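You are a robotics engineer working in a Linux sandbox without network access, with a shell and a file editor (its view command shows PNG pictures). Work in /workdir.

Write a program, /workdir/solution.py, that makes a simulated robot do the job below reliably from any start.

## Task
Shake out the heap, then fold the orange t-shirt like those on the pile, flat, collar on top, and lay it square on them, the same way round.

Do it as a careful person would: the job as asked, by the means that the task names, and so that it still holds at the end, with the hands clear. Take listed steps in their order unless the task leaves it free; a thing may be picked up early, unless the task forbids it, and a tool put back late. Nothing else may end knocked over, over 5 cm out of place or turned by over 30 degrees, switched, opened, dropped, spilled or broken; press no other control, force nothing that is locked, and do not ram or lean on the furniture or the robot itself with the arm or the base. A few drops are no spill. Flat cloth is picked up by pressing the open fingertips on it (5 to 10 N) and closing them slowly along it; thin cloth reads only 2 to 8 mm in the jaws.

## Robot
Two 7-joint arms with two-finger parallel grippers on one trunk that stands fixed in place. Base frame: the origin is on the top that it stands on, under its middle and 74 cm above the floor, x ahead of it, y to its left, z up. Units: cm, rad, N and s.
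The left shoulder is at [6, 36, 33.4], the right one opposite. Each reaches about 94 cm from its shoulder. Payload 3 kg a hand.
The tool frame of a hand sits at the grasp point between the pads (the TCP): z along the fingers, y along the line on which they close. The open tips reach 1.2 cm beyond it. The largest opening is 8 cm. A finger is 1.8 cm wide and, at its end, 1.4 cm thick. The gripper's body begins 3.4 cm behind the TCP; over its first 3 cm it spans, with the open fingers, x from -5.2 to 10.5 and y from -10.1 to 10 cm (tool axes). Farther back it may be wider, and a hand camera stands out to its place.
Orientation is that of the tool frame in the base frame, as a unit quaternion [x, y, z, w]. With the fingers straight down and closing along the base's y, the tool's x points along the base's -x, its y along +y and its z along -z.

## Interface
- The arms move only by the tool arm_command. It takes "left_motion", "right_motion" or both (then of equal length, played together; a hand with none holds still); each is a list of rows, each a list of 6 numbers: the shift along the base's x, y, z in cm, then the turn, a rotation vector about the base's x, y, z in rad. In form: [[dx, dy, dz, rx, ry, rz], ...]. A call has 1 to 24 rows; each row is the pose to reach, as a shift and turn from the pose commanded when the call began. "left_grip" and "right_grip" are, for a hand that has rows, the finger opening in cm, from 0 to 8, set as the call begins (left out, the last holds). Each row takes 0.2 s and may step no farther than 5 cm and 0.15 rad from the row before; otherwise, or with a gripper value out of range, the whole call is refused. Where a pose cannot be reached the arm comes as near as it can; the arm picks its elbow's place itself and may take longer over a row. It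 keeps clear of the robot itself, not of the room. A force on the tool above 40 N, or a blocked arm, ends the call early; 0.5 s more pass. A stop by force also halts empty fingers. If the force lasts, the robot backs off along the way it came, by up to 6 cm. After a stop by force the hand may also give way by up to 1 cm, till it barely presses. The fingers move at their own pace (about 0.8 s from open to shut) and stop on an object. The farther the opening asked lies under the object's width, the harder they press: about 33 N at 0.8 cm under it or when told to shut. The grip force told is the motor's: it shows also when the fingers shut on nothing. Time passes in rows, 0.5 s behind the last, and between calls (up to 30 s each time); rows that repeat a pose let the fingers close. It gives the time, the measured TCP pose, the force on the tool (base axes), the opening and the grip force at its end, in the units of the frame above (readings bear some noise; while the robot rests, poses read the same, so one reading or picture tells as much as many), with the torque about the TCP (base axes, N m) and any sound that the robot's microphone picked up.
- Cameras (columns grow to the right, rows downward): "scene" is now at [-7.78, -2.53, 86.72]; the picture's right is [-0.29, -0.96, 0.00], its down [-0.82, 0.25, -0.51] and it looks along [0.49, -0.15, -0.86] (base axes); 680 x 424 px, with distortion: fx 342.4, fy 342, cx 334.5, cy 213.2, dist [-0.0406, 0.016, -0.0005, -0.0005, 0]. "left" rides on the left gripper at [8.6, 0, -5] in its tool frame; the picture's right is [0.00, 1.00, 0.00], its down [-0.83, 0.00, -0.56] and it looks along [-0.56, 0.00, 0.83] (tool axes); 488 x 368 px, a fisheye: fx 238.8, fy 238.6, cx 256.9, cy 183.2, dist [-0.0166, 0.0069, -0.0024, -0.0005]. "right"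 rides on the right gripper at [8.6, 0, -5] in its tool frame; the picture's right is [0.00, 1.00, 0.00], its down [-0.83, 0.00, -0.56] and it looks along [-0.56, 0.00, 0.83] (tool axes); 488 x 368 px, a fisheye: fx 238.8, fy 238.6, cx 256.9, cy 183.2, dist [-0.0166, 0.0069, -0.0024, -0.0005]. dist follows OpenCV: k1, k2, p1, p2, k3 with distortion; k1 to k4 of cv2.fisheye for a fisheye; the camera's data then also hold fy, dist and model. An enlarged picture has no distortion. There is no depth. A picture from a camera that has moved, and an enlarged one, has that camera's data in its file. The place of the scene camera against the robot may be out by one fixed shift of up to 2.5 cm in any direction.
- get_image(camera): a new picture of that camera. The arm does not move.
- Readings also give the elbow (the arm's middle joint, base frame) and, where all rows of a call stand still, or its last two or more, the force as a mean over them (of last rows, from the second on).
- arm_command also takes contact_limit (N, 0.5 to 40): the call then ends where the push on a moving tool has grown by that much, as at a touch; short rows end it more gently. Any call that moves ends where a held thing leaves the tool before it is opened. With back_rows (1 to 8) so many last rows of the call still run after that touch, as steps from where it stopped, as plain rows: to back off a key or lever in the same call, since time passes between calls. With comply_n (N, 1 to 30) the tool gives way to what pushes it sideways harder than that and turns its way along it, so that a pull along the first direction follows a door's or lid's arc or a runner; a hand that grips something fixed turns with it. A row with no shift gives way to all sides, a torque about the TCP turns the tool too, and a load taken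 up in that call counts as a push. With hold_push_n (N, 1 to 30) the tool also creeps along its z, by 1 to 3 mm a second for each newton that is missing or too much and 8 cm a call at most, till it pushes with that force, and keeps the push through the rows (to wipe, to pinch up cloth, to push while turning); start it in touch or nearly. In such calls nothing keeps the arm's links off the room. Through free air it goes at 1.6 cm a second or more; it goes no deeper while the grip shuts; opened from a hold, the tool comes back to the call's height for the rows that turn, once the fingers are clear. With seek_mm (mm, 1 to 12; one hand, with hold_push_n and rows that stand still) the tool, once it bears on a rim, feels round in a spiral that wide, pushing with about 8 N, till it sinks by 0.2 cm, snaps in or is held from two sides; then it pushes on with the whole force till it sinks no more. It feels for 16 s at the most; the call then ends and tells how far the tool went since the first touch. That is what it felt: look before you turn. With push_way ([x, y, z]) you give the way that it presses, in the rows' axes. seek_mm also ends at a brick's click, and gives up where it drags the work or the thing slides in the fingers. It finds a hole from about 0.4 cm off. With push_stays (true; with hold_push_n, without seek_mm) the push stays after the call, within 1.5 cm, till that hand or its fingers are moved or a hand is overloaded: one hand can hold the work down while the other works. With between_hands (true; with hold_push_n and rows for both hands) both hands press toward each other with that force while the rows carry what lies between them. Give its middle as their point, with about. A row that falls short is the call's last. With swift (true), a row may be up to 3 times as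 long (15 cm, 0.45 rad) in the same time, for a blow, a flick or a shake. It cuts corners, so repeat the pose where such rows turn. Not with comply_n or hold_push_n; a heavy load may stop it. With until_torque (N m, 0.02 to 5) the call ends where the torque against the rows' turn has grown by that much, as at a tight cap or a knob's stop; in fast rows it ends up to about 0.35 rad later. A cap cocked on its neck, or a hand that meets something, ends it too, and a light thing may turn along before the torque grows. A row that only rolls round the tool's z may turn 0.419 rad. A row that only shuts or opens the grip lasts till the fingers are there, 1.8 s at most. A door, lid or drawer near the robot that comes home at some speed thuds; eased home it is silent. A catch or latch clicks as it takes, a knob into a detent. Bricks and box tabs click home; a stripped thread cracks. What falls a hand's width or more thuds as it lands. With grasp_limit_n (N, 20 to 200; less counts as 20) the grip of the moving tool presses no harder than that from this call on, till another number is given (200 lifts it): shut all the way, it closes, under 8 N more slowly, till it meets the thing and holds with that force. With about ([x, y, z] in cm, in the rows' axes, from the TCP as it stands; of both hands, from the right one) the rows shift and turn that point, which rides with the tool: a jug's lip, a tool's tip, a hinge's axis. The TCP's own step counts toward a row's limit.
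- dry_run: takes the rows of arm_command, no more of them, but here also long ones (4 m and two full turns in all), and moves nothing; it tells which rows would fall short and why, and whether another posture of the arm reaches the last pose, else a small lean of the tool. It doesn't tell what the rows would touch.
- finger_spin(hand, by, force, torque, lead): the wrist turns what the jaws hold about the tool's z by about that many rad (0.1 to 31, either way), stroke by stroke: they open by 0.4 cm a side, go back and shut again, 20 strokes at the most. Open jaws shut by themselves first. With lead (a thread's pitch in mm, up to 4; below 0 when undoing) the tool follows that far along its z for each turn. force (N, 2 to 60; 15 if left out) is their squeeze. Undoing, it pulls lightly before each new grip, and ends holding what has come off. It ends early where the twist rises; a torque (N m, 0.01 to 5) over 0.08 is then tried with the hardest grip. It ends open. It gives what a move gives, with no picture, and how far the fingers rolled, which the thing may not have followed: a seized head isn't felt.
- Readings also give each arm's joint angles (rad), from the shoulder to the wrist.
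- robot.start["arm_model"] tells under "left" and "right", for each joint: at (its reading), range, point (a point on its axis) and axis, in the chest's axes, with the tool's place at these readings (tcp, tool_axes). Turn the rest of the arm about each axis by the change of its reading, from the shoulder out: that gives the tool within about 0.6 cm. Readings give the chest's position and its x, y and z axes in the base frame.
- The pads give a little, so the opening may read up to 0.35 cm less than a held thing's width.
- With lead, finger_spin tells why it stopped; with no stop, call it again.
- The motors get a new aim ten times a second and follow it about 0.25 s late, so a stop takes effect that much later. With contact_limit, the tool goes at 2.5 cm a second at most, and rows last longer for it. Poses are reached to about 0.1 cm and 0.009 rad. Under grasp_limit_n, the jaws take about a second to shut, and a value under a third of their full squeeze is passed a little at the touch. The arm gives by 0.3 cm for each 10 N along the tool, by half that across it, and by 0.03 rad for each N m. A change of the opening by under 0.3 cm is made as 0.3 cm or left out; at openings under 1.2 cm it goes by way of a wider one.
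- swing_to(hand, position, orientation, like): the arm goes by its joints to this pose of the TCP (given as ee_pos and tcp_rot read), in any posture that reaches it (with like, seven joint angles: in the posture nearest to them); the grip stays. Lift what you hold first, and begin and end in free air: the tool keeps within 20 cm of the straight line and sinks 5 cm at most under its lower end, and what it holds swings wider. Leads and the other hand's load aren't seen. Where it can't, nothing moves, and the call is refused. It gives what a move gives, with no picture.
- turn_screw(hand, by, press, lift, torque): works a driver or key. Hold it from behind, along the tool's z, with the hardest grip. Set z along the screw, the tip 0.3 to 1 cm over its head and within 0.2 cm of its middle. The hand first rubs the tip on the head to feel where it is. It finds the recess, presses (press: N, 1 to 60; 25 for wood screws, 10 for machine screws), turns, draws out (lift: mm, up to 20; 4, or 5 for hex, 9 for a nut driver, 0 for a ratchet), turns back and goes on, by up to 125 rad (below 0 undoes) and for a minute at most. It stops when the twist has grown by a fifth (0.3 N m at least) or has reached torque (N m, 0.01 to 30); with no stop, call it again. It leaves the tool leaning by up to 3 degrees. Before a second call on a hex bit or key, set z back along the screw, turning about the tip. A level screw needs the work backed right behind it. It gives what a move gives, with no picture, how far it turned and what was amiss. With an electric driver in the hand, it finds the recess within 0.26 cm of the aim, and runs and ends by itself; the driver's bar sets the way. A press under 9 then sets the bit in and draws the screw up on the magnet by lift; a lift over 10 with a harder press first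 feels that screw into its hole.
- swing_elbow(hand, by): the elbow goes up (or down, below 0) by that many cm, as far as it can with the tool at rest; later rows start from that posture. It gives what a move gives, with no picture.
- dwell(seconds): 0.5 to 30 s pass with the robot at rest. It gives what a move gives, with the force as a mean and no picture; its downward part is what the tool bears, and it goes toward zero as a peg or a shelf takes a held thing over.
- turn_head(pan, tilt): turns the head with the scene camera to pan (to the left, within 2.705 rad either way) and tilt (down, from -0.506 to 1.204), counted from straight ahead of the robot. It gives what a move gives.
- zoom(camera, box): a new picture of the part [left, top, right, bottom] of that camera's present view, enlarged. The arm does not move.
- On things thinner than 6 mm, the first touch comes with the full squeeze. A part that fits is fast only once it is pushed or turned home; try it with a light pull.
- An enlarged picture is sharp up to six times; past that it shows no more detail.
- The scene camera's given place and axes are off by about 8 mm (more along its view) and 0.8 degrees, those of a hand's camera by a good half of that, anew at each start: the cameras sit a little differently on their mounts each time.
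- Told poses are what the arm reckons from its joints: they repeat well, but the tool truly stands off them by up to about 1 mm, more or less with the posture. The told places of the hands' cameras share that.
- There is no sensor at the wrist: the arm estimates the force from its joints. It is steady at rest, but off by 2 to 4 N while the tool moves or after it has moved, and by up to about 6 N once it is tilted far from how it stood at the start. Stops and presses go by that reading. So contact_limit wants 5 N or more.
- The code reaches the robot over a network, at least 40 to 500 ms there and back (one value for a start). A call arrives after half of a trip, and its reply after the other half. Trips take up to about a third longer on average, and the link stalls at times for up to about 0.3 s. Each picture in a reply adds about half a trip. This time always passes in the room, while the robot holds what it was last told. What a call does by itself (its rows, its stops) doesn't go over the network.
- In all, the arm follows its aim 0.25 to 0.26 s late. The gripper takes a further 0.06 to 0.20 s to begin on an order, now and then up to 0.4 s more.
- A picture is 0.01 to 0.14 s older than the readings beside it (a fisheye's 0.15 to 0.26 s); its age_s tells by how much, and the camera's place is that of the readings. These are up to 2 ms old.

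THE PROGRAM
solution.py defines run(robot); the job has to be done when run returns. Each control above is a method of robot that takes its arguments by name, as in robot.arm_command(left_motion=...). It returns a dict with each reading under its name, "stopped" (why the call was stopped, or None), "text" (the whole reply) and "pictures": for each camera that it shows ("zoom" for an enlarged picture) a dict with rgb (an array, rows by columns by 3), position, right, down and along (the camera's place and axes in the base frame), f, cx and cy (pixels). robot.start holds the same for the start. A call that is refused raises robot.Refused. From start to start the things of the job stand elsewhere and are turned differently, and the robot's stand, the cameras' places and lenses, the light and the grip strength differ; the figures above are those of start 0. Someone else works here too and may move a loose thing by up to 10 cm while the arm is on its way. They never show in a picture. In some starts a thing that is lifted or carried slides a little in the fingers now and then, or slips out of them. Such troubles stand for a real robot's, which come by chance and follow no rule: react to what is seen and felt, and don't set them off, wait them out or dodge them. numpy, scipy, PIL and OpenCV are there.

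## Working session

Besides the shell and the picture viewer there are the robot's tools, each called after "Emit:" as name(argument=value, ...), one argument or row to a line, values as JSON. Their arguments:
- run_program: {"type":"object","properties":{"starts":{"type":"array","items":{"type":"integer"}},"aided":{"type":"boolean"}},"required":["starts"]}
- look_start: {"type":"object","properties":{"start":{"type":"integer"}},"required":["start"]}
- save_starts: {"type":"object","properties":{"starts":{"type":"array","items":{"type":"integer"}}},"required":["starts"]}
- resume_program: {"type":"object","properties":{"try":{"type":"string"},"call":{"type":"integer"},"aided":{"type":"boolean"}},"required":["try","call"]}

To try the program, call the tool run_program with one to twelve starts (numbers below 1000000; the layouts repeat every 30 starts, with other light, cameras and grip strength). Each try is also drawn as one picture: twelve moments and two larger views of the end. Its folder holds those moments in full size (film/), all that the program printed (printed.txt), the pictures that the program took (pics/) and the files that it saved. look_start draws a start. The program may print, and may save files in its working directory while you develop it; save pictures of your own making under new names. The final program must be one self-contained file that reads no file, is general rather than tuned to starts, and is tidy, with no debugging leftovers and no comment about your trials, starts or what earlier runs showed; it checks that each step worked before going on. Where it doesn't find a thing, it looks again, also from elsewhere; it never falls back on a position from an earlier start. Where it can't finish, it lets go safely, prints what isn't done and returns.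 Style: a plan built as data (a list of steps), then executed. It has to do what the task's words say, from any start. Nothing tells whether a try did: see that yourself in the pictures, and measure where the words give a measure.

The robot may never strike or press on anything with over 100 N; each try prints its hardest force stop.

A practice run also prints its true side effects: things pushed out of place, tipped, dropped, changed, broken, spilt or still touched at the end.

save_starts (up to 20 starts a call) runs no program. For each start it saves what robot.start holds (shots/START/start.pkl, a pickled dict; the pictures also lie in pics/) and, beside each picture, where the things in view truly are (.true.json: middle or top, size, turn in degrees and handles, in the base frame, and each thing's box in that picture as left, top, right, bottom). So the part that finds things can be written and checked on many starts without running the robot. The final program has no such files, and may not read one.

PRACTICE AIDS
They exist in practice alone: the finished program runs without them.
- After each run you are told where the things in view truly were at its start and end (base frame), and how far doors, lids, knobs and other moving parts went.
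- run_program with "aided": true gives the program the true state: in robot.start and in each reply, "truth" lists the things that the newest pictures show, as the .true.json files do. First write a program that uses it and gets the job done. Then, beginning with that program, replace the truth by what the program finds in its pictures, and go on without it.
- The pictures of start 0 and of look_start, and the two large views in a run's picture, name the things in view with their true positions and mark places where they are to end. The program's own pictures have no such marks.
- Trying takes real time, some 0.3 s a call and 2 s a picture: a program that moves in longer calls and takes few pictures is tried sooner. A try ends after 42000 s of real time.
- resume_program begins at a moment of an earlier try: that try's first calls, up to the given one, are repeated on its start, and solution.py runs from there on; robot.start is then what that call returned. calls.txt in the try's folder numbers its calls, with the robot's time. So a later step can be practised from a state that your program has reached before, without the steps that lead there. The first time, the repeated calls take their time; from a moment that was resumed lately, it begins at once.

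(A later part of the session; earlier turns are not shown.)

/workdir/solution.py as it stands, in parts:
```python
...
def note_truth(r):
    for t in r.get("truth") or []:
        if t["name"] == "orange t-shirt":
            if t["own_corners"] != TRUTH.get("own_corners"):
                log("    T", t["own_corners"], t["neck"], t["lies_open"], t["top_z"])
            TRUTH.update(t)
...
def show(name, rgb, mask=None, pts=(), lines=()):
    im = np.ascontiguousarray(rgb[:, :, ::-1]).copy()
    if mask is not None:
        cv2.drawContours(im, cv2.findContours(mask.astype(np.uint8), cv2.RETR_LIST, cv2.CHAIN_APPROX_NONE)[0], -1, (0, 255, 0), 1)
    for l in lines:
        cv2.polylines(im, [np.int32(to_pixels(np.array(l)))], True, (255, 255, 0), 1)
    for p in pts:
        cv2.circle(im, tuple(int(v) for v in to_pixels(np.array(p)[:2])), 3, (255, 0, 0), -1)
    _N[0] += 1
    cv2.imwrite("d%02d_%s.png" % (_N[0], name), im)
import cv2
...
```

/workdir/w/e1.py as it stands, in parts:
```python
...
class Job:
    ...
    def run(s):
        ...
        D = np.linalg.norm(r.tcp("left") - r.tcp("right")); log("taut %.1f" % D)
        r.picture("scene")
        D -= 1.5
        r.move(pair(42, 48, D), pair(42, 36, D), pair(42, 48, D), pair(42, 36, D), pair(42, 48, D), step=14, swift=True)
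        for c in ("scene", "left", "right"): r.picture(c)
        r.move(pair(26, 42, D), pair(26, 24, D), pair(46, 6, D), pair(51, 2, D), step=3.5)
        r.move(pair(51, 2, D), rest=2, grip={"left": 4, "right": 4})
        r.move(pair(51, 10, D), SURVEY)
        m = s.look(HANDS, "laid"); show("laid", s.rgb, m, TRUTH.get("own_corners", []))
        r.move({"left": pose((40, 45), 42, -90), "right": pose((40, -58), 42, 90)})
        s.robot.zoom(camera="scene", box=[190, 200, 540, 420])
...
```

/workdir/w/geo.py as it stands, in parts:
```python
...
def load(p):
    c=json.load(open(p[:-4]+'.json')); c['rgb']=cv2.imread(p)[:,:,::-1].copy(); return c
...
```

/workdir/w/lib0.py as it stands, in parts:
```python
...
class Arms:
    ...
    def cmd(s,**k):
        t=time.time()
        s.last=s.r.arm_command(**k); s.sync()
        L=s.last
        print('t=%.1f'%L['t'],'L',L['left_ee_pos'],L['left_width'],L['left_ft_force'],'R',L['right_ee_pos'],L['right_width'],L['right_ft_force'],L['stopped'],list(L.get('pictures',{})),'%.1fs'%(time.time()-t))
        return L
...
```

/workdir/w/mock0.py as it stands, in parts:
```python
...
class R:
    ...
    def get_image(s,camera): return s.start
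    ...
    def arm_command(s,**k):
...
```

```bash
cd /workdir; grep RES runs/007_start0/log.txt | cut -c1-260; grep -E "OFF|stopped|fell|short" runs/007_start0/log.txt | cut -c1-300
```

```text
RES edge l [62, 4, 20, -90, 0, 0] e0.1 a0 ex24 r [62, -26, 20, 90, 0, 0] e0.1 a0 ex21 
RES pull l [26, 4, 14, -90, 0, 0] e0.1 a0 ex8 r [26, -26, 14, 90, -20, -10] e0.1 a1 ex2 
RES end l [23, 4, 4, -90, 0, 0] e0.1 a0 ex15 r [23, -26, 4, 90, -22, -13] e0.0 a1 ex15 
RES end l [21, 4, 4, -90, 0, 0] e0.0 a0 ex14 r [21, -26, 4, 90, -25, -17] e0.0 a0 ex15 
RES end l [19, 4, 4, -90, 0, 0] e1.6 a0 ex14 r [19, -26, 4, 90, 36, 28] e1.6 a63 ex-16 stopped in row 3 (right hand): the arm was blocked (upper arm on something outside); the commanded pose is now the measured one
RES end l [17, 4, 4, -90, 0, 0] e0.1 a0 ex12 r [17, -26, 4, 90, 34, 31] e3.6 a63 ex-16 
RES end2 l [22, 9, 4, -90, 0, 0] e6.4 a0 ex12 r [26, -36, 4, 90, -24, 0] e11.5 a12 ex-16 
RES end2 l [19, 9, 4, -90, 0, 0] e4.2 a0 ex12 r [23, -36, 4, 90, 46, 0] e10.5 a62 ex-15 
RES up l [42, 20, 14, -180, 0, 0] e28.1 a84 ex13 r [27, -15, 14, 0, -1, -1] e16.0 a90 ex-15 
RES pair15 l [40, 8, 11, -180, -15, 0] e8.3 a42 ex23 r [26, 8, 11, 0, 15, 0] e14.0 a54 ex-15 
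RES pair15 l [40, -10, 11, -180, -15, 0] e14.6 a34 ex26 r [26, -10, 11, 0, 15, 0] e4.4 a46 ex-16 stopped in row 3 (right hand): the arm was blocked (upper arm on something outside); the commanded pose is now the measured one
RES pair15 l [40, -22, 11, -180, -15, 0] e25.4 a33 ex27 r [26, -22, 11, 0, 15, 0] e15.4 a45 ex-16 stopped in row 2 (right hand): the arm was blocked (upper arm on something outside); the commanded pose is now the measured one
RES pair15 l [40, -30, 11, -180, -15, 0] e33.0 a33 ex27 r [26, -30, 11, 0, 15, 0] e23.2 a45 ex-16 stopped in row 2 (right hand): the arm was blocked (upper arm on something outside); the commanded pose is now the measured one
RES sep l [44, -10, 11, -180, -15, 0] e15.2 a32 ex27 r [26, -10, 11, 0, 15, 0] e3.7 a43 ex-15 stopped in row 2 (right hand): the arm was blocked (upper arm on something outside); the commanded pose is now the measured one
RES pair8 l [40, 8, 11, -180, -8, 0] e0.1 a0 ex27 r [26, 8, 11, 0, 8, 0] e0.1 a6 ex-2 
RES pair8 l [40, -10, 11, -180, -8, 0] e0.1 a0 ex33 r [26, -10, 11, 0, 8, 0] e0.0 a0 ex-6 
RES pair8 l [40, -22, 11, -180, -8, 0] e8.1 a0 ex33 r [26, -22, 11, 0, 8, 0] e10.7 a0 ex-11 
RES pair8 l [40, -30, 11, -180, -8, 0] e12.1 a1 ex33 r [26, -30, 11, 0, 8, 0] e18.2 a0 ex-11 
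RES sep l [44, -10, 11, -180, -15, 0] e4.4 a3 ex34 r [26, -10, 11, 0, 15, 0] e1.3 a6 ex-11 
RES pair0 l [40, 8, 11, -180, 0, 0] e0.1 a0 ex31 r [26, 8, 11, 0, 0, 0] e0.1 a0 ex-7 
RES pair0 l [40, -10, 11, -180, 0, 0] e0.1 a0 ex36 r [26, -10, 11, 0, 0, 0] e0.1 a0 ex-8 
RES pair0 l [40, -22, 11, -180, 0, 0] e2.2 a1 ex36 r [26, -22, 11, 0, 0, 0] e2.3 a0 ex-14 stopped in row 3 (right hand): the arm was blocked (upper arm on something outside); the commanded pose is now the measured one
RES pair0 l [40, -30, 11, -180, 0, 0] e8.2 a1 ex36 r [26, -30, 11, 0, 0, 0] e8.7 a1 ex-16 stopped in row 2 (right hand): the arm was blocked; the commanded pose is now the measured one
RES sep l [44, -10, 11, -180, -15, 0] e12.0 a15 ex36 r [26, -10, 11, 0, 15, 0] e11.3 a15 ex-16 stopped in row 2 (right hand): the arm was blocked (upper arm on something outside); the commanded pose is now the measured one
RES pairx l [46, -10, 11, -180, -8, 0] e12.9 a8 ex36 r [32, -10, 11, 0, 8, 0] e12.1 a8 ex-16 stopped in row 1 (right hand): the arm was blocked (upper arm on something outside); the commanded pose is now the measured one
RES pairx l [46, -30, 11, -180, -8, 0] e10.2 a8 ex36 r [32, -30, 11, 0, 8, 0] e9.9 a8 ex-16 stopped in row 1 (right hand): the arm was blocked; the commanded pose is now the measured one
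RES away l [40, 10, 30, -180, 0, 0] e36.8 a1 ex36 r [40, -30, 30, 0, 0, 0] e24.9 a2 ex-16 stopped in row 1 (right hand): the arm was blocked; the commanded pose is now the measured one
RES pile l [28, 30, 28, -90, -20, 0] e55.3 a91 ex36 stopped in row 2 (right hand): the arm was blocked (upper arm on something outside); the commanded pose is now the measured one
RES pile l [24, 30, 28, -90, -30, 0] e0.5 a1 ex5 stopped in row 12 (right hand): the arm was blocked (upper arm on something outside); the commanded pose is now the measured one
RES pile l [21, 30, 28, -90, -40, 0] e0.0 a0 ex5 
RES pile l [19, 30, 28, -90, -45, 0] e0.1 a0 ex4 
  t=14.6 l [20.62, 3.88, 4.05] w8.00 F[-0.6, -0.4, -2.2] r [20.54, -25.84, 3.9] w8.00 F[0.8, 2.8, 0.3] stopped in row 3 (right hand): the arm was blocked (upper arm on something outside); the commanded pose is now the measured one 50s 
  OFF left [ 19.   4.   4. -90.   0.   0.]
  OFF right [ 19.  -26.    4.   90.   36.5  28. ]
RES end l [19, 4, 4, -90, 0, 0] e1.6 a0 ex14 r [19, -26, 4, 90, 36, 28] e1.6 a63 ex-16 stopped in row 3 (right hand): the arm was blocked (upper arm on something outside); the commanded pose is now the measured one
  OFF right [ 17.  -26.    4.   90.   34.   30.9]
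  OFF left [ 22.   9.   4. -90.   0.   0.]
  OFF right [ 26. -36.   4.  90. -24.   0.]
  OFF left [ 19.   9.   4. -90.   0.   0.]
  OFF right [ 23. -36.   4.  90.  46.   0.]
  OFF left [  42.   20.   14. -180.    0.    0.]
  OFF right [ 27.  -15.   14.    0.   -1.4  -1.4]
  OFF left [  40.5    8.    11.  -180.   -15.     0. ]
  OFF right [26.5  8.  11.   0.  15.   0. ]
  t=22.2 l [34.49, 3.18, 9.13] w8.00 F[-0.6, 0.7, -1.2] r [24.76, -6.57, 8.81] w8.00 F[0.0, 0.2, -0.9] stopped in row 3 (right hand): the arm was blocked (upper arm on something outside); the commanded pose is now the measured one 3s 
  OFF left [  40.5  -10.    11.  -180.   -15.     0. ]
  OFF right [ 26.5 -10.   11.    0.   15.    0. ]
RES pair15 l [40, -10, 11, -180, -15, 0] e14.6 a34 ex26 r [26, -10, 11, 0, 15, 0] e4.4 a46 ex-16 stopped in row 3 (right hand): the arm was blocked (upper arm on something outside); the commanded pose is now the measured one
  t=23.0 l [34.61, 2.64, 9.2] w8.00 F[-0.7, 0.8, -1.2] r [24.91, -6.85, 8.87] w8.00 F[0.8, 0.3, 0.4] stopped in row 2 (right hand): the arm was blocked (upper arm on something outside); the commanded pose is now the measured one 2s 
  OFF left [  40.5  -22.    11.  -180.   -15.     0. ]
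  OFF right [ 26.5 -22.   11.    0.   15.    0. ]
RES pair15 l [40, -22, 11, -180, -15, 0] e25.4 a33 ex27 r [26, -22, 11, 0, 15, 0] e15.4 a45 ex-16 stopped in row 2 (right hand): the arm was blocked (upper arm on something outside); the commanded pose is now the measured one
  t=23.8 l [34.72, 2.41, 9.17] w8.00 F[0.3, 0.4, -0.3] r [24.96, -6.97, 8.87] w8.00 F[0.2, -0.2, 1.0] stopped in row 2 (right hand): the arm was blocked (upper arm on something outside); the commanded pose is now the measured one 2s 
  OFF left [  40.5  -30.    11.  -180.   -15.     0. ]
  OFF right [ 26.5 -30.   11.    0.   15.    0. ]
RES pair15 l [40, -30, 11, -180, -15, 0] e33.0 a33 ex27 r [26, -30, 11, 0, 15, 0] e23.2 a45 ex-16 stopped in row 2 (right hand): the arm was blocked (upper arm on something outside); the commanded pose is now the measured one
  t=26.1 l [34.98, 2.13, 9.31] w8.00 F[0.0, -0.2, -1.0] r [25.21, -7.14, 8.98] w8.00 F[1.2, 1.8, 0.7] stopped in row 2 (right hand): the arm was blocked (upper arm on something outside); the commanded pose is now the measured one 5s 
  OFF left [  44.  -10.   11. -180.  -15.    0.]
  OFF right [ 26.5 -10.   11.    0.   15.    0. ]
RES sep l [44, -10, 11, -180, -15, 0] e15.2 a32 ex27 r [26, -10, 11, 0, 15, 0] e3.7 a43 ex-15 stopped in row 2 (right hand): the arm was blocked (upper arm on something outside); the commanded pose is now the measured one
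  OFF left [  40.5  -22.    11.  -180.    -8.     0. ]
  OFF right [ 26.5 -22.   11.    0.    8.    0. ]
  OFF left [  40.5  -30.    11.  -180.    -8.     0. ]
  OFF right [ 26.5 -30.   11.    0.    8.    0. ]
  OFF left [  44.  -10.   11. -180.  -15.    0.]
  OFF right [ 26.5 -10.   11.    0.   15.    0. ]
  t=42.0 l [40.54, -19.85, 11.05] w8.00 F[-0.4, 1.4, -1.3] r [27.61, -19.93, 10.95] w8.00 F[0.1, 0.9, 0.7] stopped in row 3 (right hand): the arm was blocked (upper arm on something outside); the commanded pose is now the measured one 8s 
  OFF left [  40.5  -22.    11.  -180.     0.     0. ]
  OFF right [ 26.5 -22.   11.    0.    0.    0. ]
RES pair0 l [40, -22, 11, -180, 0, 0] e2.2 a1 ex36 r [26, -22, 11, 0, 0, 0] e2.3 a0 ex-14 stopped in row 3 (right hand): the arm was blocked (upper arm on something outside); the commanded pose is now the measured one
  t=43.4 l [40.35, -21.82, 11.13] w8.00 F[-0.7, 0.1, -1.2] r [27.45, -21.36, 10.84] w8.00 F[0.8, 0.7, 0.6] stopped in row 2 (right hand): the arm was blocked; the commanded pose is now the measured one 4s 
  OFF left [  40.5  -30.    11.  -180.     0.     0. ]
  OFF right [ 26.5 -30.   11.    0.    0.    0. ]
RES pair0 l [40, -30, 11, -180, 0, 0] e8.2 a1 ex36 r [26, -30, 11, 0, 0, 0] e8.7 a1 ex-16 stopped in row 2 (right hand): the arm was blocked; the commanded pose is now the measured one
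  t=44.2 l [40.47, -21.48, 11.06] w8.00 F[0.6, 0.4, -1.4] r [27.54, -21.24, 10.85] w8.00 F[-0.8, 0.3, 0.8] stopped in row 2 (right hand): the arm was blocked (upper arm on something outside); the commanded pose is now the measured one 2s 
  OFF left [  44.  -10.   11. -180.  -15.    0.]
  OFF right [ 26.5 -10.   11.    0.   15.    0. ]
RES sep l [44, -10, 11, -180, -15, 0] e12.0 a15 ex36 r [26, -10, 11, 0, 15, 0] e11.3 a15 ex-16 stopped in row 2 (right hand): the arm was blocked (upper arm on something outside); the commanded pose is now the measured one
  t=45.0 l [40.3, -21.58, 11.14] w8.00 F[-0.7, 1.5, -0.8] r [27.44, -21.25, 10.75] w8.00 F[-0.2, 1.1, 0.1] stopped in row 1 (right hand): the arm was blocked (upper arm on something outside); the commanded pose is now the measured one 2s 
  OFF left [  46.  -10.   11. -180.   -8.    0.]
  OFF right [ 32. -10.  11.   0.   8.   0.]
RES pairx l [46, -10, 11, -180, -8, 0] e12.9 a8 ex36 r [32, -10, 11, 0, 8, 0] e12.1 a8 ex-16 stopped in row 1 (right hand): the arm was blocked (upper arm on something outside); the commanded pose is now the measured one
  t=47.1 l [40.27, -21.55, 11.15] w8.00 F[0.0, 0.8, -0.9] r [27.34, -21.32, 10.57] w8.00 F[1.3, 0.6, -0.3] stopped in row 1 (right hand): the arm was blocked; the commanded pose is now the measured one 4s 
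  OFF left [  46.  -30.   11. -180.   -8.    0.]
  OFF right [ 32. -30.  11.   0.   8.   0.]
RES pairx l [46, -30, 11, -180, -8, 0] e10.2 a8 ex36 r [32, -30, 11, 0, 8, 0] e9.9 a8 ex-16 stopped in row 1 (right hand): the arm was blocked; the commanded pose is now the measured one
  t=49.3 l [40.29, -21.58, 11.15] w8.00 F[-0.7, 0.9, -0.4] r [27.13, -21.31, 10.5] w8.00 F[0.3, 0.3, 1.3] stopped in row 1 (right hand): the arm was blocked; the commanded pose is now the measured one 5s 
  OFF left [  40.   10.   30. -180.    0.    0.]
  OFF right [ 40. -30.  30.   0.   0.   0.]
RES away l [40, 10, 30, -180, 0, 0] e36.8 a1 ex36 r [40, -30, 30, 0, 0, 0] e24.9 a2 ex-16 stopped in row 1 (right hand): the arm was blocked; the commanded pose is now the measured one
  t=50.1 l [40.18, -21.29, 11.24] w8.00 F[-0.3, 1.0, -0.9] r [27.11, -21.35, 10.45] w8.00 F[-0.3, 0.3, 0.3] stopped in row 2 (right hand): the arm was blocked (upper arm on something outside); the commanded pose is now the measured one 2s 
  OFF left [ 28.  30.  28. -90. -20.   0.]
RES pile l [28, 30, 28, -90, -20, 0] e55.3 a91 ex36 stopped in row 2 (right hand): the arm was blocked (upper arm on something outside); the commanded pose is now the measured one
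  t=53.3 l [24.08, 29.56, 27.78] w8.00 F[0.6, 1.4, -1.8] r [27.1, -21.37, 10.44] w8.00 F[0.5, 1.0, -0.6] stopped in row 12 (right hand): the arm was blocked (upper arm on something outside); the commanded pose is now the measured one 7s 
  OFF left [ 24.  30.  28. -90. -30.   0.]
RES pile l [24, 30, 28, -90, -30, 0] e0.5 a1 ex5 stopped in row 12 (right hand): the arm was blocked (upper arm on something outside); the commanded pose is now the measured one
```

```bash
cd /workdir/w; cat > base.py <<'E'
import cv2
import numpy as np
from scipy.spatial.transform import Rotation as Rot

HANDS = ("left", "right")
OTHER = {"left": "right", "right": "left"}
SHOULDER = {"left": np.array([6.0, 36.0, 33.4]), "right": np.array([6.0, -36.0, 33.4])}
INWARD = {"left": -90.0, "right": 90.0}
DOWN = Rot.from_quat([0, 1, 0, 0])
RES = 4.0
X_TOP, Y_TOP, MAP_SHAPE = 70.0, 62.0, (288, 480)
GRID = np.stack(np.meshgrid(X_TOP - np.arange(MAP_SHAPE[0]) / RES,
                            Y_TOP - np.arange(MAP_SHAPE[1]) / RES, indexing="ij"), -1)


class Trouble(Exception):
    """A step went otherwise than planned."""


# ---------------------------------------------------------------- geometry

def norm(v):
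    return np.linalg.norm(v, axis=-1)


def unit(v):
    v = np.asarray(v, float)
    return v / (norm(v) + 1e-9)


def cross(a, b):
    a, b = np.asarray(a), np.asarray(b)
    return a[..., 0] * b[..., 1] - a[..., 1] * b[..., 0]


def heading(v):
    return float(np.degrees(np.arctan2(v[1], v[0])))


def direction(deg):
    return np.array([np.cos(np.radians(deg)), np.sin(np.radians(deg))])


def wrap(deg, period=360.0):
    return (deg + period / 2) % period - period / 2


def pose(xy, z, yaw, lean=(0.0, 0.0)):
    """TCP place, the way the hand's camera looks, and the way the fingers lean (degrees)."""
    return np.array([xy[0], xy[1], z, yaw, lean[0], lean[1]], float)


def attitude(p):
    lean = Rot.from_rotvec(np.radians([p[5], -p[4], 0.0]))
    return lean * Rot.from_euler("z", p[3], degrees=True) * DOWN


def comfortable(hand, xy, z, lean=(0.0, 0.0)):
    """Whether the arm reaches this with its elbow up and clear of the wall behind it."""
    out = np.asarray(xy, float) - SHOULDER[hand][:2]
    tilt = np.radians(np.dot(lean, unit(out)))
    s, c = np.sin(tilt), np.cos(tilt)
    wrist = np.array([norm(out) - 20.7 * s - 8.8 * c, z + 20.7 * c - 8.8 * s - SHOULDER[hand][2]])
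    span = norm(wrist)
    if wrist[0] < 12 or not 21.0 <= span <= 69.5:
        return False
    rise = np.arctan2(wrist[1], wrist[0]) + np.arccos((32.7 ** 2 + span ** 2 - 39.3 ** 2) / (65.4 * span))
    return SHOULDER[hand][0] + 32.7 * np.cos(rise) * unit(out)[0] >= -12.5


def reaching(hand, xy, z, yaw, lean=(0.0, 0.0)):
    """The pose, with the least further lean that makes it comfortable."""
    out = np.asarray(xy, float) - SHOULDER[hand][:2]
    way = unit(out) * (1 if norm(out) > 45 else -1)
    for more in range(0, 50, 2):
        leant = np.asarray(lean, float) + more * way
        if comfortable(hand, xy, z, leant) or np.dot(leant, way) > 40:
            break
    return pose(xy, z, yaw, leant)


# ---------------------------------------------------------------- pictures

def project(cam, pts):
    d = np.asarray(pts, float) - cam["position"]
    x, y, z = d @ cam["right"], d @ cam["down"], d @ cam["along"]
    k = cam.get("dist")
    if cam.get("model") == "fisheye":
        r = np.hypot(x, y) + 1e-9
        t = np.minimum(np.arctan2(r, z), 1.5)
        g = t * (1 + k[0] * t ** 2 + k[1] * t ** 4 + k[2] * t ** 6 + k[3] * t ** 8) / r
        a, b = g * x, g * y
    else:
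        a, b = x / np.maximum(z, 1e-3), y / np.maximum(z, 1e-3)
        if k is not None:
            r2 = np.minimum(a * a + b * b, 4.0)
            g = 1 + k[0] * r2 + k[1] * r2 ** 2 + k[4] * r2 ** 3
            a, b = (a * g + 2 * k[2] * a * b + k[3] * (r2 + 2 * a * a),
                    b * g + k[2] * (r2 + 2 * b * b) + 2 * k[3] * a * b)
    return np.stack([cam["cx"] + cam["f"] * a, cam["cy"] + cam.get("fy", cam["f"]) * b], -1)


def sample(cam, pts):
    """The colours at a grid of points, and which of them the camera sees past the fingers."""
    uv = project(cam, pts).astype(np.float32)
    rgb = cv2.remap(cam["rgb"], uv[..., 0], uv[..., 1], cv2.INTER_LINEAR)
    h, w = cam["rgb"].shape[:2]
    seen = (uv[..., 0] > 1) & (uv[..., 0] < w - 2) & (uv[..., 1] > 1) & (uv[..., 1] < h - 2)
    if cam.get("model") == "fisheye":
        seen &= (uv[..., 1] < 0.67 * h) & (norm(uv - (cam["cx"], cam["cy"])) < 0.97 * cam["f"])
    return rgb, seen


def top_view(cam, z=0.4):
    return sample(cam, np.dstack([GRID, np.full(MAP_SHAPE, z)]))


def to_pixels(xy):
    xy = np.asarray(xy, float)
    return np.stack([(Y_TOP - xy[..., 1]) * RES, (X_TOP - xy[..., 0]) * RES], -1)


def to_table(px):
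    px = np.asarray(px, float)
    return np.stack([X_TOP - px[..., 1] / RES, Y_TOP - px[..., 0] / RES], -1)


def read(chart, xy):
    px = np.rint(to_pixels(xy)).astype(int)
    return chart[np.clip(px[..., 1], 0, MAP_SHAPE[0] - 1), np.clip(px[..., 0], 0, MAP_SHAPE[1] - 1)]


def paint(polygon):
    return cv2.fillPoly(np.zeros(MAP_SHAPE, np.uint8), [np.rint(to_pixels(polygon)).astype(np.int32)], 1) > 0


def warmth(rgb):
    f = cv2.GaussianBlur(rgb.astype(np.float32), (0, 0), 0.7) + 4
    return (f[..., 0] - f[..., 2]) / f[..., 0], (f[..., 0] - f[..., 1]) / f[..., 0]


def orange(rgb):
    over_blue, over_green = warmth(rgb)
    return (over_blue > 0.42) & (over_green > 0.2)


def disc(cm):
    n = 2 * int(round(cm * RES)) + 1
    return cv2.getStructuringElement(cv2.MORPH_ELLIPSE, (n, n))


def grow(mask, cm):
    op = cv2.dilate if cm > 0 else cv2.erode
    return op(mask.astype(np.uint8), disc(abs(cm))) > 0


def borders(mask):
    return cv2.findContours(mask.astype(np.uint8), cv2.RETR_EXTERNAL, cv2.CHAIN_APPROX_NONE)[0]


def largest(mask):
    """The largest patch, with its holes filled."""
    out = np.zeros(mask.shape, np.uint8)
    if mask.any():
        cv2.drawContours(out, [max(borders(mask), key=cv2.contourArea)], -1, 1, -1)
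    return out > 0


def outline(mask):
    return to_table(max(borders(mask), key=cv2.contourArea)[:, 0]) if mask.any() else np.zeros((0, 2))


def white_print(rgb, cloth):
    """The pale, bright marks well inside the cloth."""
    inner = grow(cloth, -1.0)
    if not inner.any():
        return inner
    over_blue = warmth(rgb)[0]
    level = np.median(rgb[..., 0][inner])
    return inner & (over_blue < 0.68 * np.median(over_blue[inner])) & (rgb[..., 0] > 0.8 * level)


def table_edges(cam):
    """x of the table's far edge and y of its right edge."""
    rgb, seen = top_view(cam, 0.0)
    warm = np.where(seen & ~grow(orange(rgb) & (GRID[..., 1] > -38), 1), warmth(rgb)[0], np.nan)
    xs, ys = GRID[:, 0, 0], GRID[0, :, 1]

    def step(rows, at, lo, hi):
        profile = np.array([np.median(v[np.isfinite(v)]) if np.isfinite(v).any() else np.nan for v in rows])
        jump = np.nan_to_num(np.abs(profile[4:] - profile[:-4])) * ((at[2:-2] > lo) & (at[2:-2] < hi))
        near = np.abs(np.arange(len(jump)) - jump.argmax()) <= 3
        return float(np.average(at[2:-2][near], weights=jump[near] + 1e-9))

    far = step(warm[:, (ys > -38) & (ys < 5)], xs, 46, 66)
    side = step(warm[(xs > 22) & (xs < far - 2)].T, ys, -54, -36)
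    return far, side


class View:
    """The cloth within a region, seen from above; each spot is taken from the nearest cameras."""

    def __init__(self, cams, region, z=0.4):
        total, weights = np.zeros(MAP_SHAPE + (3,)), np.zeros(MAP_SHAPE)
        for cam in cams:
            rgb, seen = top_view(cam, z)
            weight = seen * np.exp(-norm(GRID - np.asarray(cam["position"])[:2]) / 2.5)
            total += rgb * weight[..., None]
            weights += weight
        self.rgb = (total / np.maximum(weights, 1e-30)[..., None]).astype(np.uint8)
        self.known = region & (weights > 0)
        warm = grow(grow(orange(self.rgb) & self.known, -0.25), 0.25)
        self.mask = largest(grow(grow(warm, 0.5), -0.5))
        self.area = self.mask.sum() / RES ** 2
        self.outline = outline(self.mask)
        self.free = read(grow(self.known, -0.75), self.outline)
        self.centre = GRID[self.mask].mean(0) if self.area else np.zeros(2)

    def around(self, point, radius=3.5):
        """How much of a disc about the point is cloth, and the way out of that cloth."""
        inside = self.points[norm(self.points - point) < radius]
        return len(inside) / (np.pi * (radius * RES) ** 2), unit(point - inside.mean(0))

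    @property
    def points(self):
        return GRID[self.mask]

    def corners(self):
        """The outline's tips, as (point, way out, sharpness from 0 to 1)."""
        kernel = disc(3.5).astype(np.float32)
        share = read(cv2.filter2D(self.mask.astype(np.float32), -1, kernel / kernel.sum()), self.outline)
        found = []
        for i in np.argsort(share):
            point = self.outline[i]
            if share[i] < 0.45 and all(norm(point - other[0]) > 5 for other in found):
                found.append((point, self.around(point)[1], float(np.clip((0.5 - share[i]) / 0.25, 0, 1))))
        return found

    def extreme(self, point, out, slack, radius=4.0):
        """The outline's outermost point near the given one; slack is the cost of going sideways."""
        d = self.outline - point
        score = np.where(norm(d) < radius, d @ out - slack * np.abs(cross(d, out)), -np.inf)
        return self.outline[score.argmax()] if np.isfinite(score).any() else None


# ---------------------------------------------------------------- the shirt's outline

# u runs across the shirt from its middle, v from the hem to the collar.
HALF = np.array([(15.2, 0), (15.3, 22.8), (19.3, 20.8), (24.4, 28), (14, 37), (6, 41.3), (3, 39.8)])
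PATTERN = np.vstack([HALF, HALF[::-1] * (-1, 1)])
HEM, SLEEVE, SHOULDER_SEAM = HALF[0], HALF[3], HALF[4]
LENGTH = HALF[:, 1].max()
AREA = cv2.contourArea(PATTERN.astype(np.float32))
PIVOT = np.array([0.0, 21.0])


def misfit_chart():
    """The cost of an outline point by its place on the pattern: low on the border, high outside."""
    inside = paint(PATTERN - PIVOT + GRID.mean((0, 1))).astype(np.uint8)
    d = (cv2.distanceTransform(1 - inside, cv2.DIST_L2, 5) - cv2.distanceTransform(inside, cv2.DIST_L2, 5)) / RES
    return np.minimum(np.abs(d) / 2.0, 1) + np.clip((d - 2.0) / 2.5, 0, 2)


MISFIT = misfit_chart()


class Shape:
    """The flat shirt at a place on the table; angle is the way from its hem to its collar."""

    def __init__(self, middle, angle):
        self.middle, self.angle = np.asarray(middle, float), angle
        self.axes = np.array([direction(angle - 90), direction(angle)])

    def place(self, uv):
        return self.middle + (np.asarray(uv, float) - PIVOT) @ self.axes

    def own(self, xy):
        return (np.asarray(xy, float) - self.middle) @ self.axes.T + PIVOT

    def covered(self, view, polygon):
        part = paint(self.place(polygon)) & view.known
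        return (part & view.mask).sum() / max(part.sum(), 1)

    def spilt(self, view):
        return (view.mask & ~grow(paint(self.place(PATTERN)), 1.5)).sum() / RES ** 2

    def matched(self, view):
        """The length of the outline that runs along the pattern's border."""
        cost = read(MISFIT, self.own(view.outline[view.free]) - PIVOT + GRID.mean((0, 1)))
        return (cost < 0.65).sum() * 1.1 / RES


def fit_shape(view, guess=None):
    points, origin = view.outline[view.free][::4], GRID.mean((0, 1))

    def search(middle, angles, reach, step):
        steps = np.arange(-reach, reach + 1e-6, step)
        shifts = np.stack(np.meshgrid(steps, steps), -1).reshape(-1, 2)
        for angle in angles:
            axes = Shape(middle, angle).axes
            cost = read(MISFIT, (points - middle) @ axes.T - shifts[:, None] + origin).mean(1)
            yield cost.min(), Shape(middle + shifts[cost.argmin()] @ axes, angle)

    if guess is None:
        rough = search(view.centre, range(0, 360, 5), 12, 1.2)
    else:
        rough = search(guess.middle, guess.angle + np.arange(-16, 17, 4), 7, 1.0)
    rough = sorted(rough, key=lambda found: found[0])[:5]
    fine = [found for _, s in rough for found in search(s.middle, s.angle + np.arange(-3, 4), 1.2, 0.3)]
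    return min(fine, key=lambda found: found[0])[1]


# ---------------------------------------------------------------- the arms

class Rig:
    """Moves the hands through poses, in as few calls as the rows allow."""

    def __init__(self, robot):
        self.robot = robot
        self.state = robot.start
        self.at = {h: pose(self.tcp(h), 0, INWARD[h] / 2) for h in HANDS}
        for h in HANDS:
            self.settle(h)

    def tcp(self, hand):
        return np.array(self.state[hand + "_ee_pos"], float)

    def width(self, hand):
        return self.state[hand + "_width"]

    def settle(self, hand):
        """Takes the measured pose as the one that the hand is at."""
        turn = Rot.from_quat(self.state[hand + "_tcp_rot"])
        fingers = turn.apply([0, 0, 1])
        lean = unit(fingers[:2]) * np.degrees(np.arccos(np.clip(-fingers[2], -1, 1)))
        upright = attitude(pose((0, 0), 0, 0, lean)) * DOWN.inv()
        yaw = heading((upright.inv() * turn).apply([-1, 0, 0]))
        last = self.at[hand][3]
        self.at[hand] = pose(self.tcp(hand), self.tcp(hand)[2], last + wrap(yaw - last), lean)

    def picture(self, camera):
        reply = self.robot.get_image(camera=camera)
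        note_truth(reply)
        return reply["pictures"][camera]

    def command(self, **args):
        self.state = self.robot.arm_command(**args)
        log_call(self.state, args)
        return self.state["stopped"]

    def move(self, *legs, step=4.8, rest=0, grip=None, **options):
        """Runs through legs of {hand: pose}; gives the reason if it is stopped or falls short."""
        hands = [h for h in HANDS if any(h in leg for leg in legs) or h in (grip or {})]
        turn = 0.4 if options.get("swift") else 0.135
        now = {h: self.at[h] for h in hands}
        rows = []
        for leg in legs:
            goal = {h: leg.get(h, now[h]) for h in hands}
            n = max(max(norm(goal[h][:3] - now[h][:3]) / leg.get("step", step),
                        np.radians(norm(goal[h][3:] - now[h][3:])) / turn) for h in hands)
            n = max(1, int(np.ceil(n - 1e-6)))
            rows += [{h: now[h] + (goal[h] - now[h]) * (i + 1) / n for h in hands} for i in range(n)]
            now = goal
        rows += [now] * rest
        args = {h + "_grip": float(w) for h, w in (grip or {}).items()}
        while rows:
            part, rows = rows[:24], rows[24:]
            for h in hands:
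                back = Rot.from_quat(self.state[h + "_tcp_rot"]).inv()
                motion = np.array([np.r_[r[h][:3] - self.tcp(h), (attitude(r[h]) * back).as_rotvec()] for r in part])
                args[h + "_motion"] = self.legal(motion, options.get("swift")).tolist()
            stopped = self.command(**args, **options)
            args = {}
            if not stopped and any(norm(self.tcp(h) - part[-1][h][:3]) > 1.5 for h in hands):
                stopped = "a hand fell short of its pose"
                log("  OFF", {h: np.round(part[-1][h]).tolist() for h in hands})
            for h in hands:
                if stopped:
                    self.settle(h)
                else:
                    self.at[h] = part[-1][h].copy()
            if stopped:
                return stopped
        return None

    @staticmethod
    def legal(motion, swift):
        scale = 3 if swift else 1
        last = np.zeros(6)
        for row in motion:
            for part, limit in ((slice(0, 3), 4.98 * scale), (slice(3, 6), 0.149 * scale)):
                d = row[part] - last[part]
                row[part] = last[part] + d * min(1.0, limit / (norm(d) + 1e-9))
            last = row
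        return motion

    def still(self, hands, rows=1, grip=None, **options):
        args = {h + "_motion": [[0.0] * 6] * rows for h in hands}
        if grip is not None:
            args.update({h + "_grip": float(grip) for h in hands})
        stopped = self.command(**args, **options)
        for h in hands:
            self.at[h][:3] = self.tcp(h)
        return stopped

    def shifted(self, hand, by):
        p = self.at[hand].copy()
        p[:3] += by
        return p


E
cat > dbg.py <<'E'
import time, traceback
TRUTH = {}
_LOG = []
_T = [time.time(), time.time()]
def wall(): return time.time() - _T[0]
def log(*a):
    _LOG.append(" ".join(str(x) for x in a))
    with open("log.txt", "w") as f:
        f.write("\n".join(_LOG) + "\n")
def log_call(s, args):
    log("  t=%.1f" % s["t"], *["%s %s w%.2f F%s e%.0f q%.1f" % (h[0], s[h + "_ee_pos"], s[h + "_width"], s[h + "_ft_force"], s[h + "_elbow"][0], s[h + "_joint angles"][2]) for h in HANDS],
        "%.0fs" % (time.time() - _T[1]), {k: v for k, v in args.items() if "motion" not in k} or "", s["stopped"] or "")
    _T[1] = time.time()
def note_truth(r):
    for t in r.get("truth") or []:
        if t["name"] == "orange t-shirt":
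            if t["own_corners"] != TRUTH.get("own_corners"):
                log("    T", t["own_corners"], t["neck"], t["lies_open"], t["top_z"])
            TRUTH.update(t)
_N = [0]
def show(name, rgb, mask=None, pts=(), lines=()):
    im = cv2.resize(np.ascontiguousarray(rgb[:, :, ::-1]), None, fx=2, fy=2, interpolation=cv2.INTER_CUBIC)
    P = lambda p: np.int32(np.rint(to_pixels(np.array(p)[..., :2]) * 2 + 0.5))
    if mask is not None:
        cv2.drawContours(im, [c * 2 for c in borders(mask)], -1, (0, 255, 0), 1)
    for l in lines:
        cv2.polylines(im, [P(l)], True, (255, 255, 0), 1)
    for p in pts:
        cv2.circle(im, tuple(int(v) for v in P(p)), 4, (255, 0, 255), -1)
    if TRUTH and im.shape[0] == 576:
        for n, p in zip("HHSSN", TRUTH["own_corners"] + [TRUTH["neck"]]):
            if p[2] < 9: cv2.putText(im, n, tuple(int(v) for v in P(p) + (-4, 4)), 0, 0.45, (255, 0, 0), 2)
    _N[0] += 1
    log("  show", _N[0], name)
    cv2.imwrite("d%02d_%s.png" % (_N[0], name), im)
E
cat > t9.py <<'E'
import sys,glob,re,ast,time; sys.path.insert(0,'/workdir/w')
import geo
exec(open('/workdir/w/dbg.py').read()+open('/workdir/w/base.py').read())
import os; os.makedirs('/tmp/o',exist_ok=True); os.chdir('/tmp/o'); os.system('rm -f *.png')
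reg=(GRID[...,0]<55.3)&(GRID[...,1]>-42)&(GRID[...,1]<13)&(GRID[...,0]>12)
print(AREA)
for s in (0,1,2,3,4,5,6,8,9,13,17,19):
    cams=[geo.load(sorted(glob.glob(f'/workdir/runs/006_start{s}/pics/*_{h}.png'))[-1]) for h in HANDS]
    t=time.time(); v=View(cams,reg); t1=time.time(); sh=fit_shape(v); t2=time.time(); c=v.corners()
    print(s,'%.2f cov %.2f spilt %.0f matched %.0f print %.1f'%(v.area/AREA,sh.covered(v,PATTERN),sh.spilt(v),sh.matched(v),white_print(v.rgb,v.mask).sum()/16),'%.2f %.2f %.2f'%(t1-t,t2-t1,time.time()-t2))
    show('s%d'%s,v.rgb,v.mask,[p[0] for p in c],[sh.place(PATTERN)])
ims=[cv2.imread(f)[40:500,360:880] for f in sorted(glob.glob('d*.png'))]
cv2.imwrite('/workdir/w/m.png',np.vstack([np.hstack(ims[i:i+4]) for i in range(0,12,4)]))
E
python3 t9.py
```

```text
1358.9399842834464
0 0.35 cov 0.51 spilt 0 matched 42 print 5.2 0.08 0.08 0.02
1 0.30 cov 0.31 spilt 1 matched 45 print 0.0 0.05 0.10 0.02
2 0.48 cov 0.77 spilt 20 matched 42 print 0.0 0.05 0.07 0.02
3 0.44 cov 0.54 spilt 1 matched 43 print 6.6 0.05 0.08 0.02
4 0.28 cov 0.31 spilt 2 matched 47 print 0.0 0.05 0.08 0.02
5 0.34 cov 0.36 spilt 9 matched 43 print 5.5 0.05 0.08 0.02
6 0.27 cov 0.38 spilt 56 matched 37 print 8.9 0.05 0.07 0.02
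8 0.26 cov 0.62 spilt 0 matched 40 print 0.0 0.05 0.06 0.02
9 0.41 cov 0.39 spilt 6 matched 47 print 7.2 0.05 0.10 0.02
13 0.30 cov 0.33 spilt 7 matched 46 print 25.6 0.04 0.08 0.02
17 0.70 cov 0.93 spilt 0 matched 92 print 0.0 0.04 0.11 0.02
19 0.35 cov 0.49 spilt 0 matched 50 print 5.6 0.04 0.09 0.02
```

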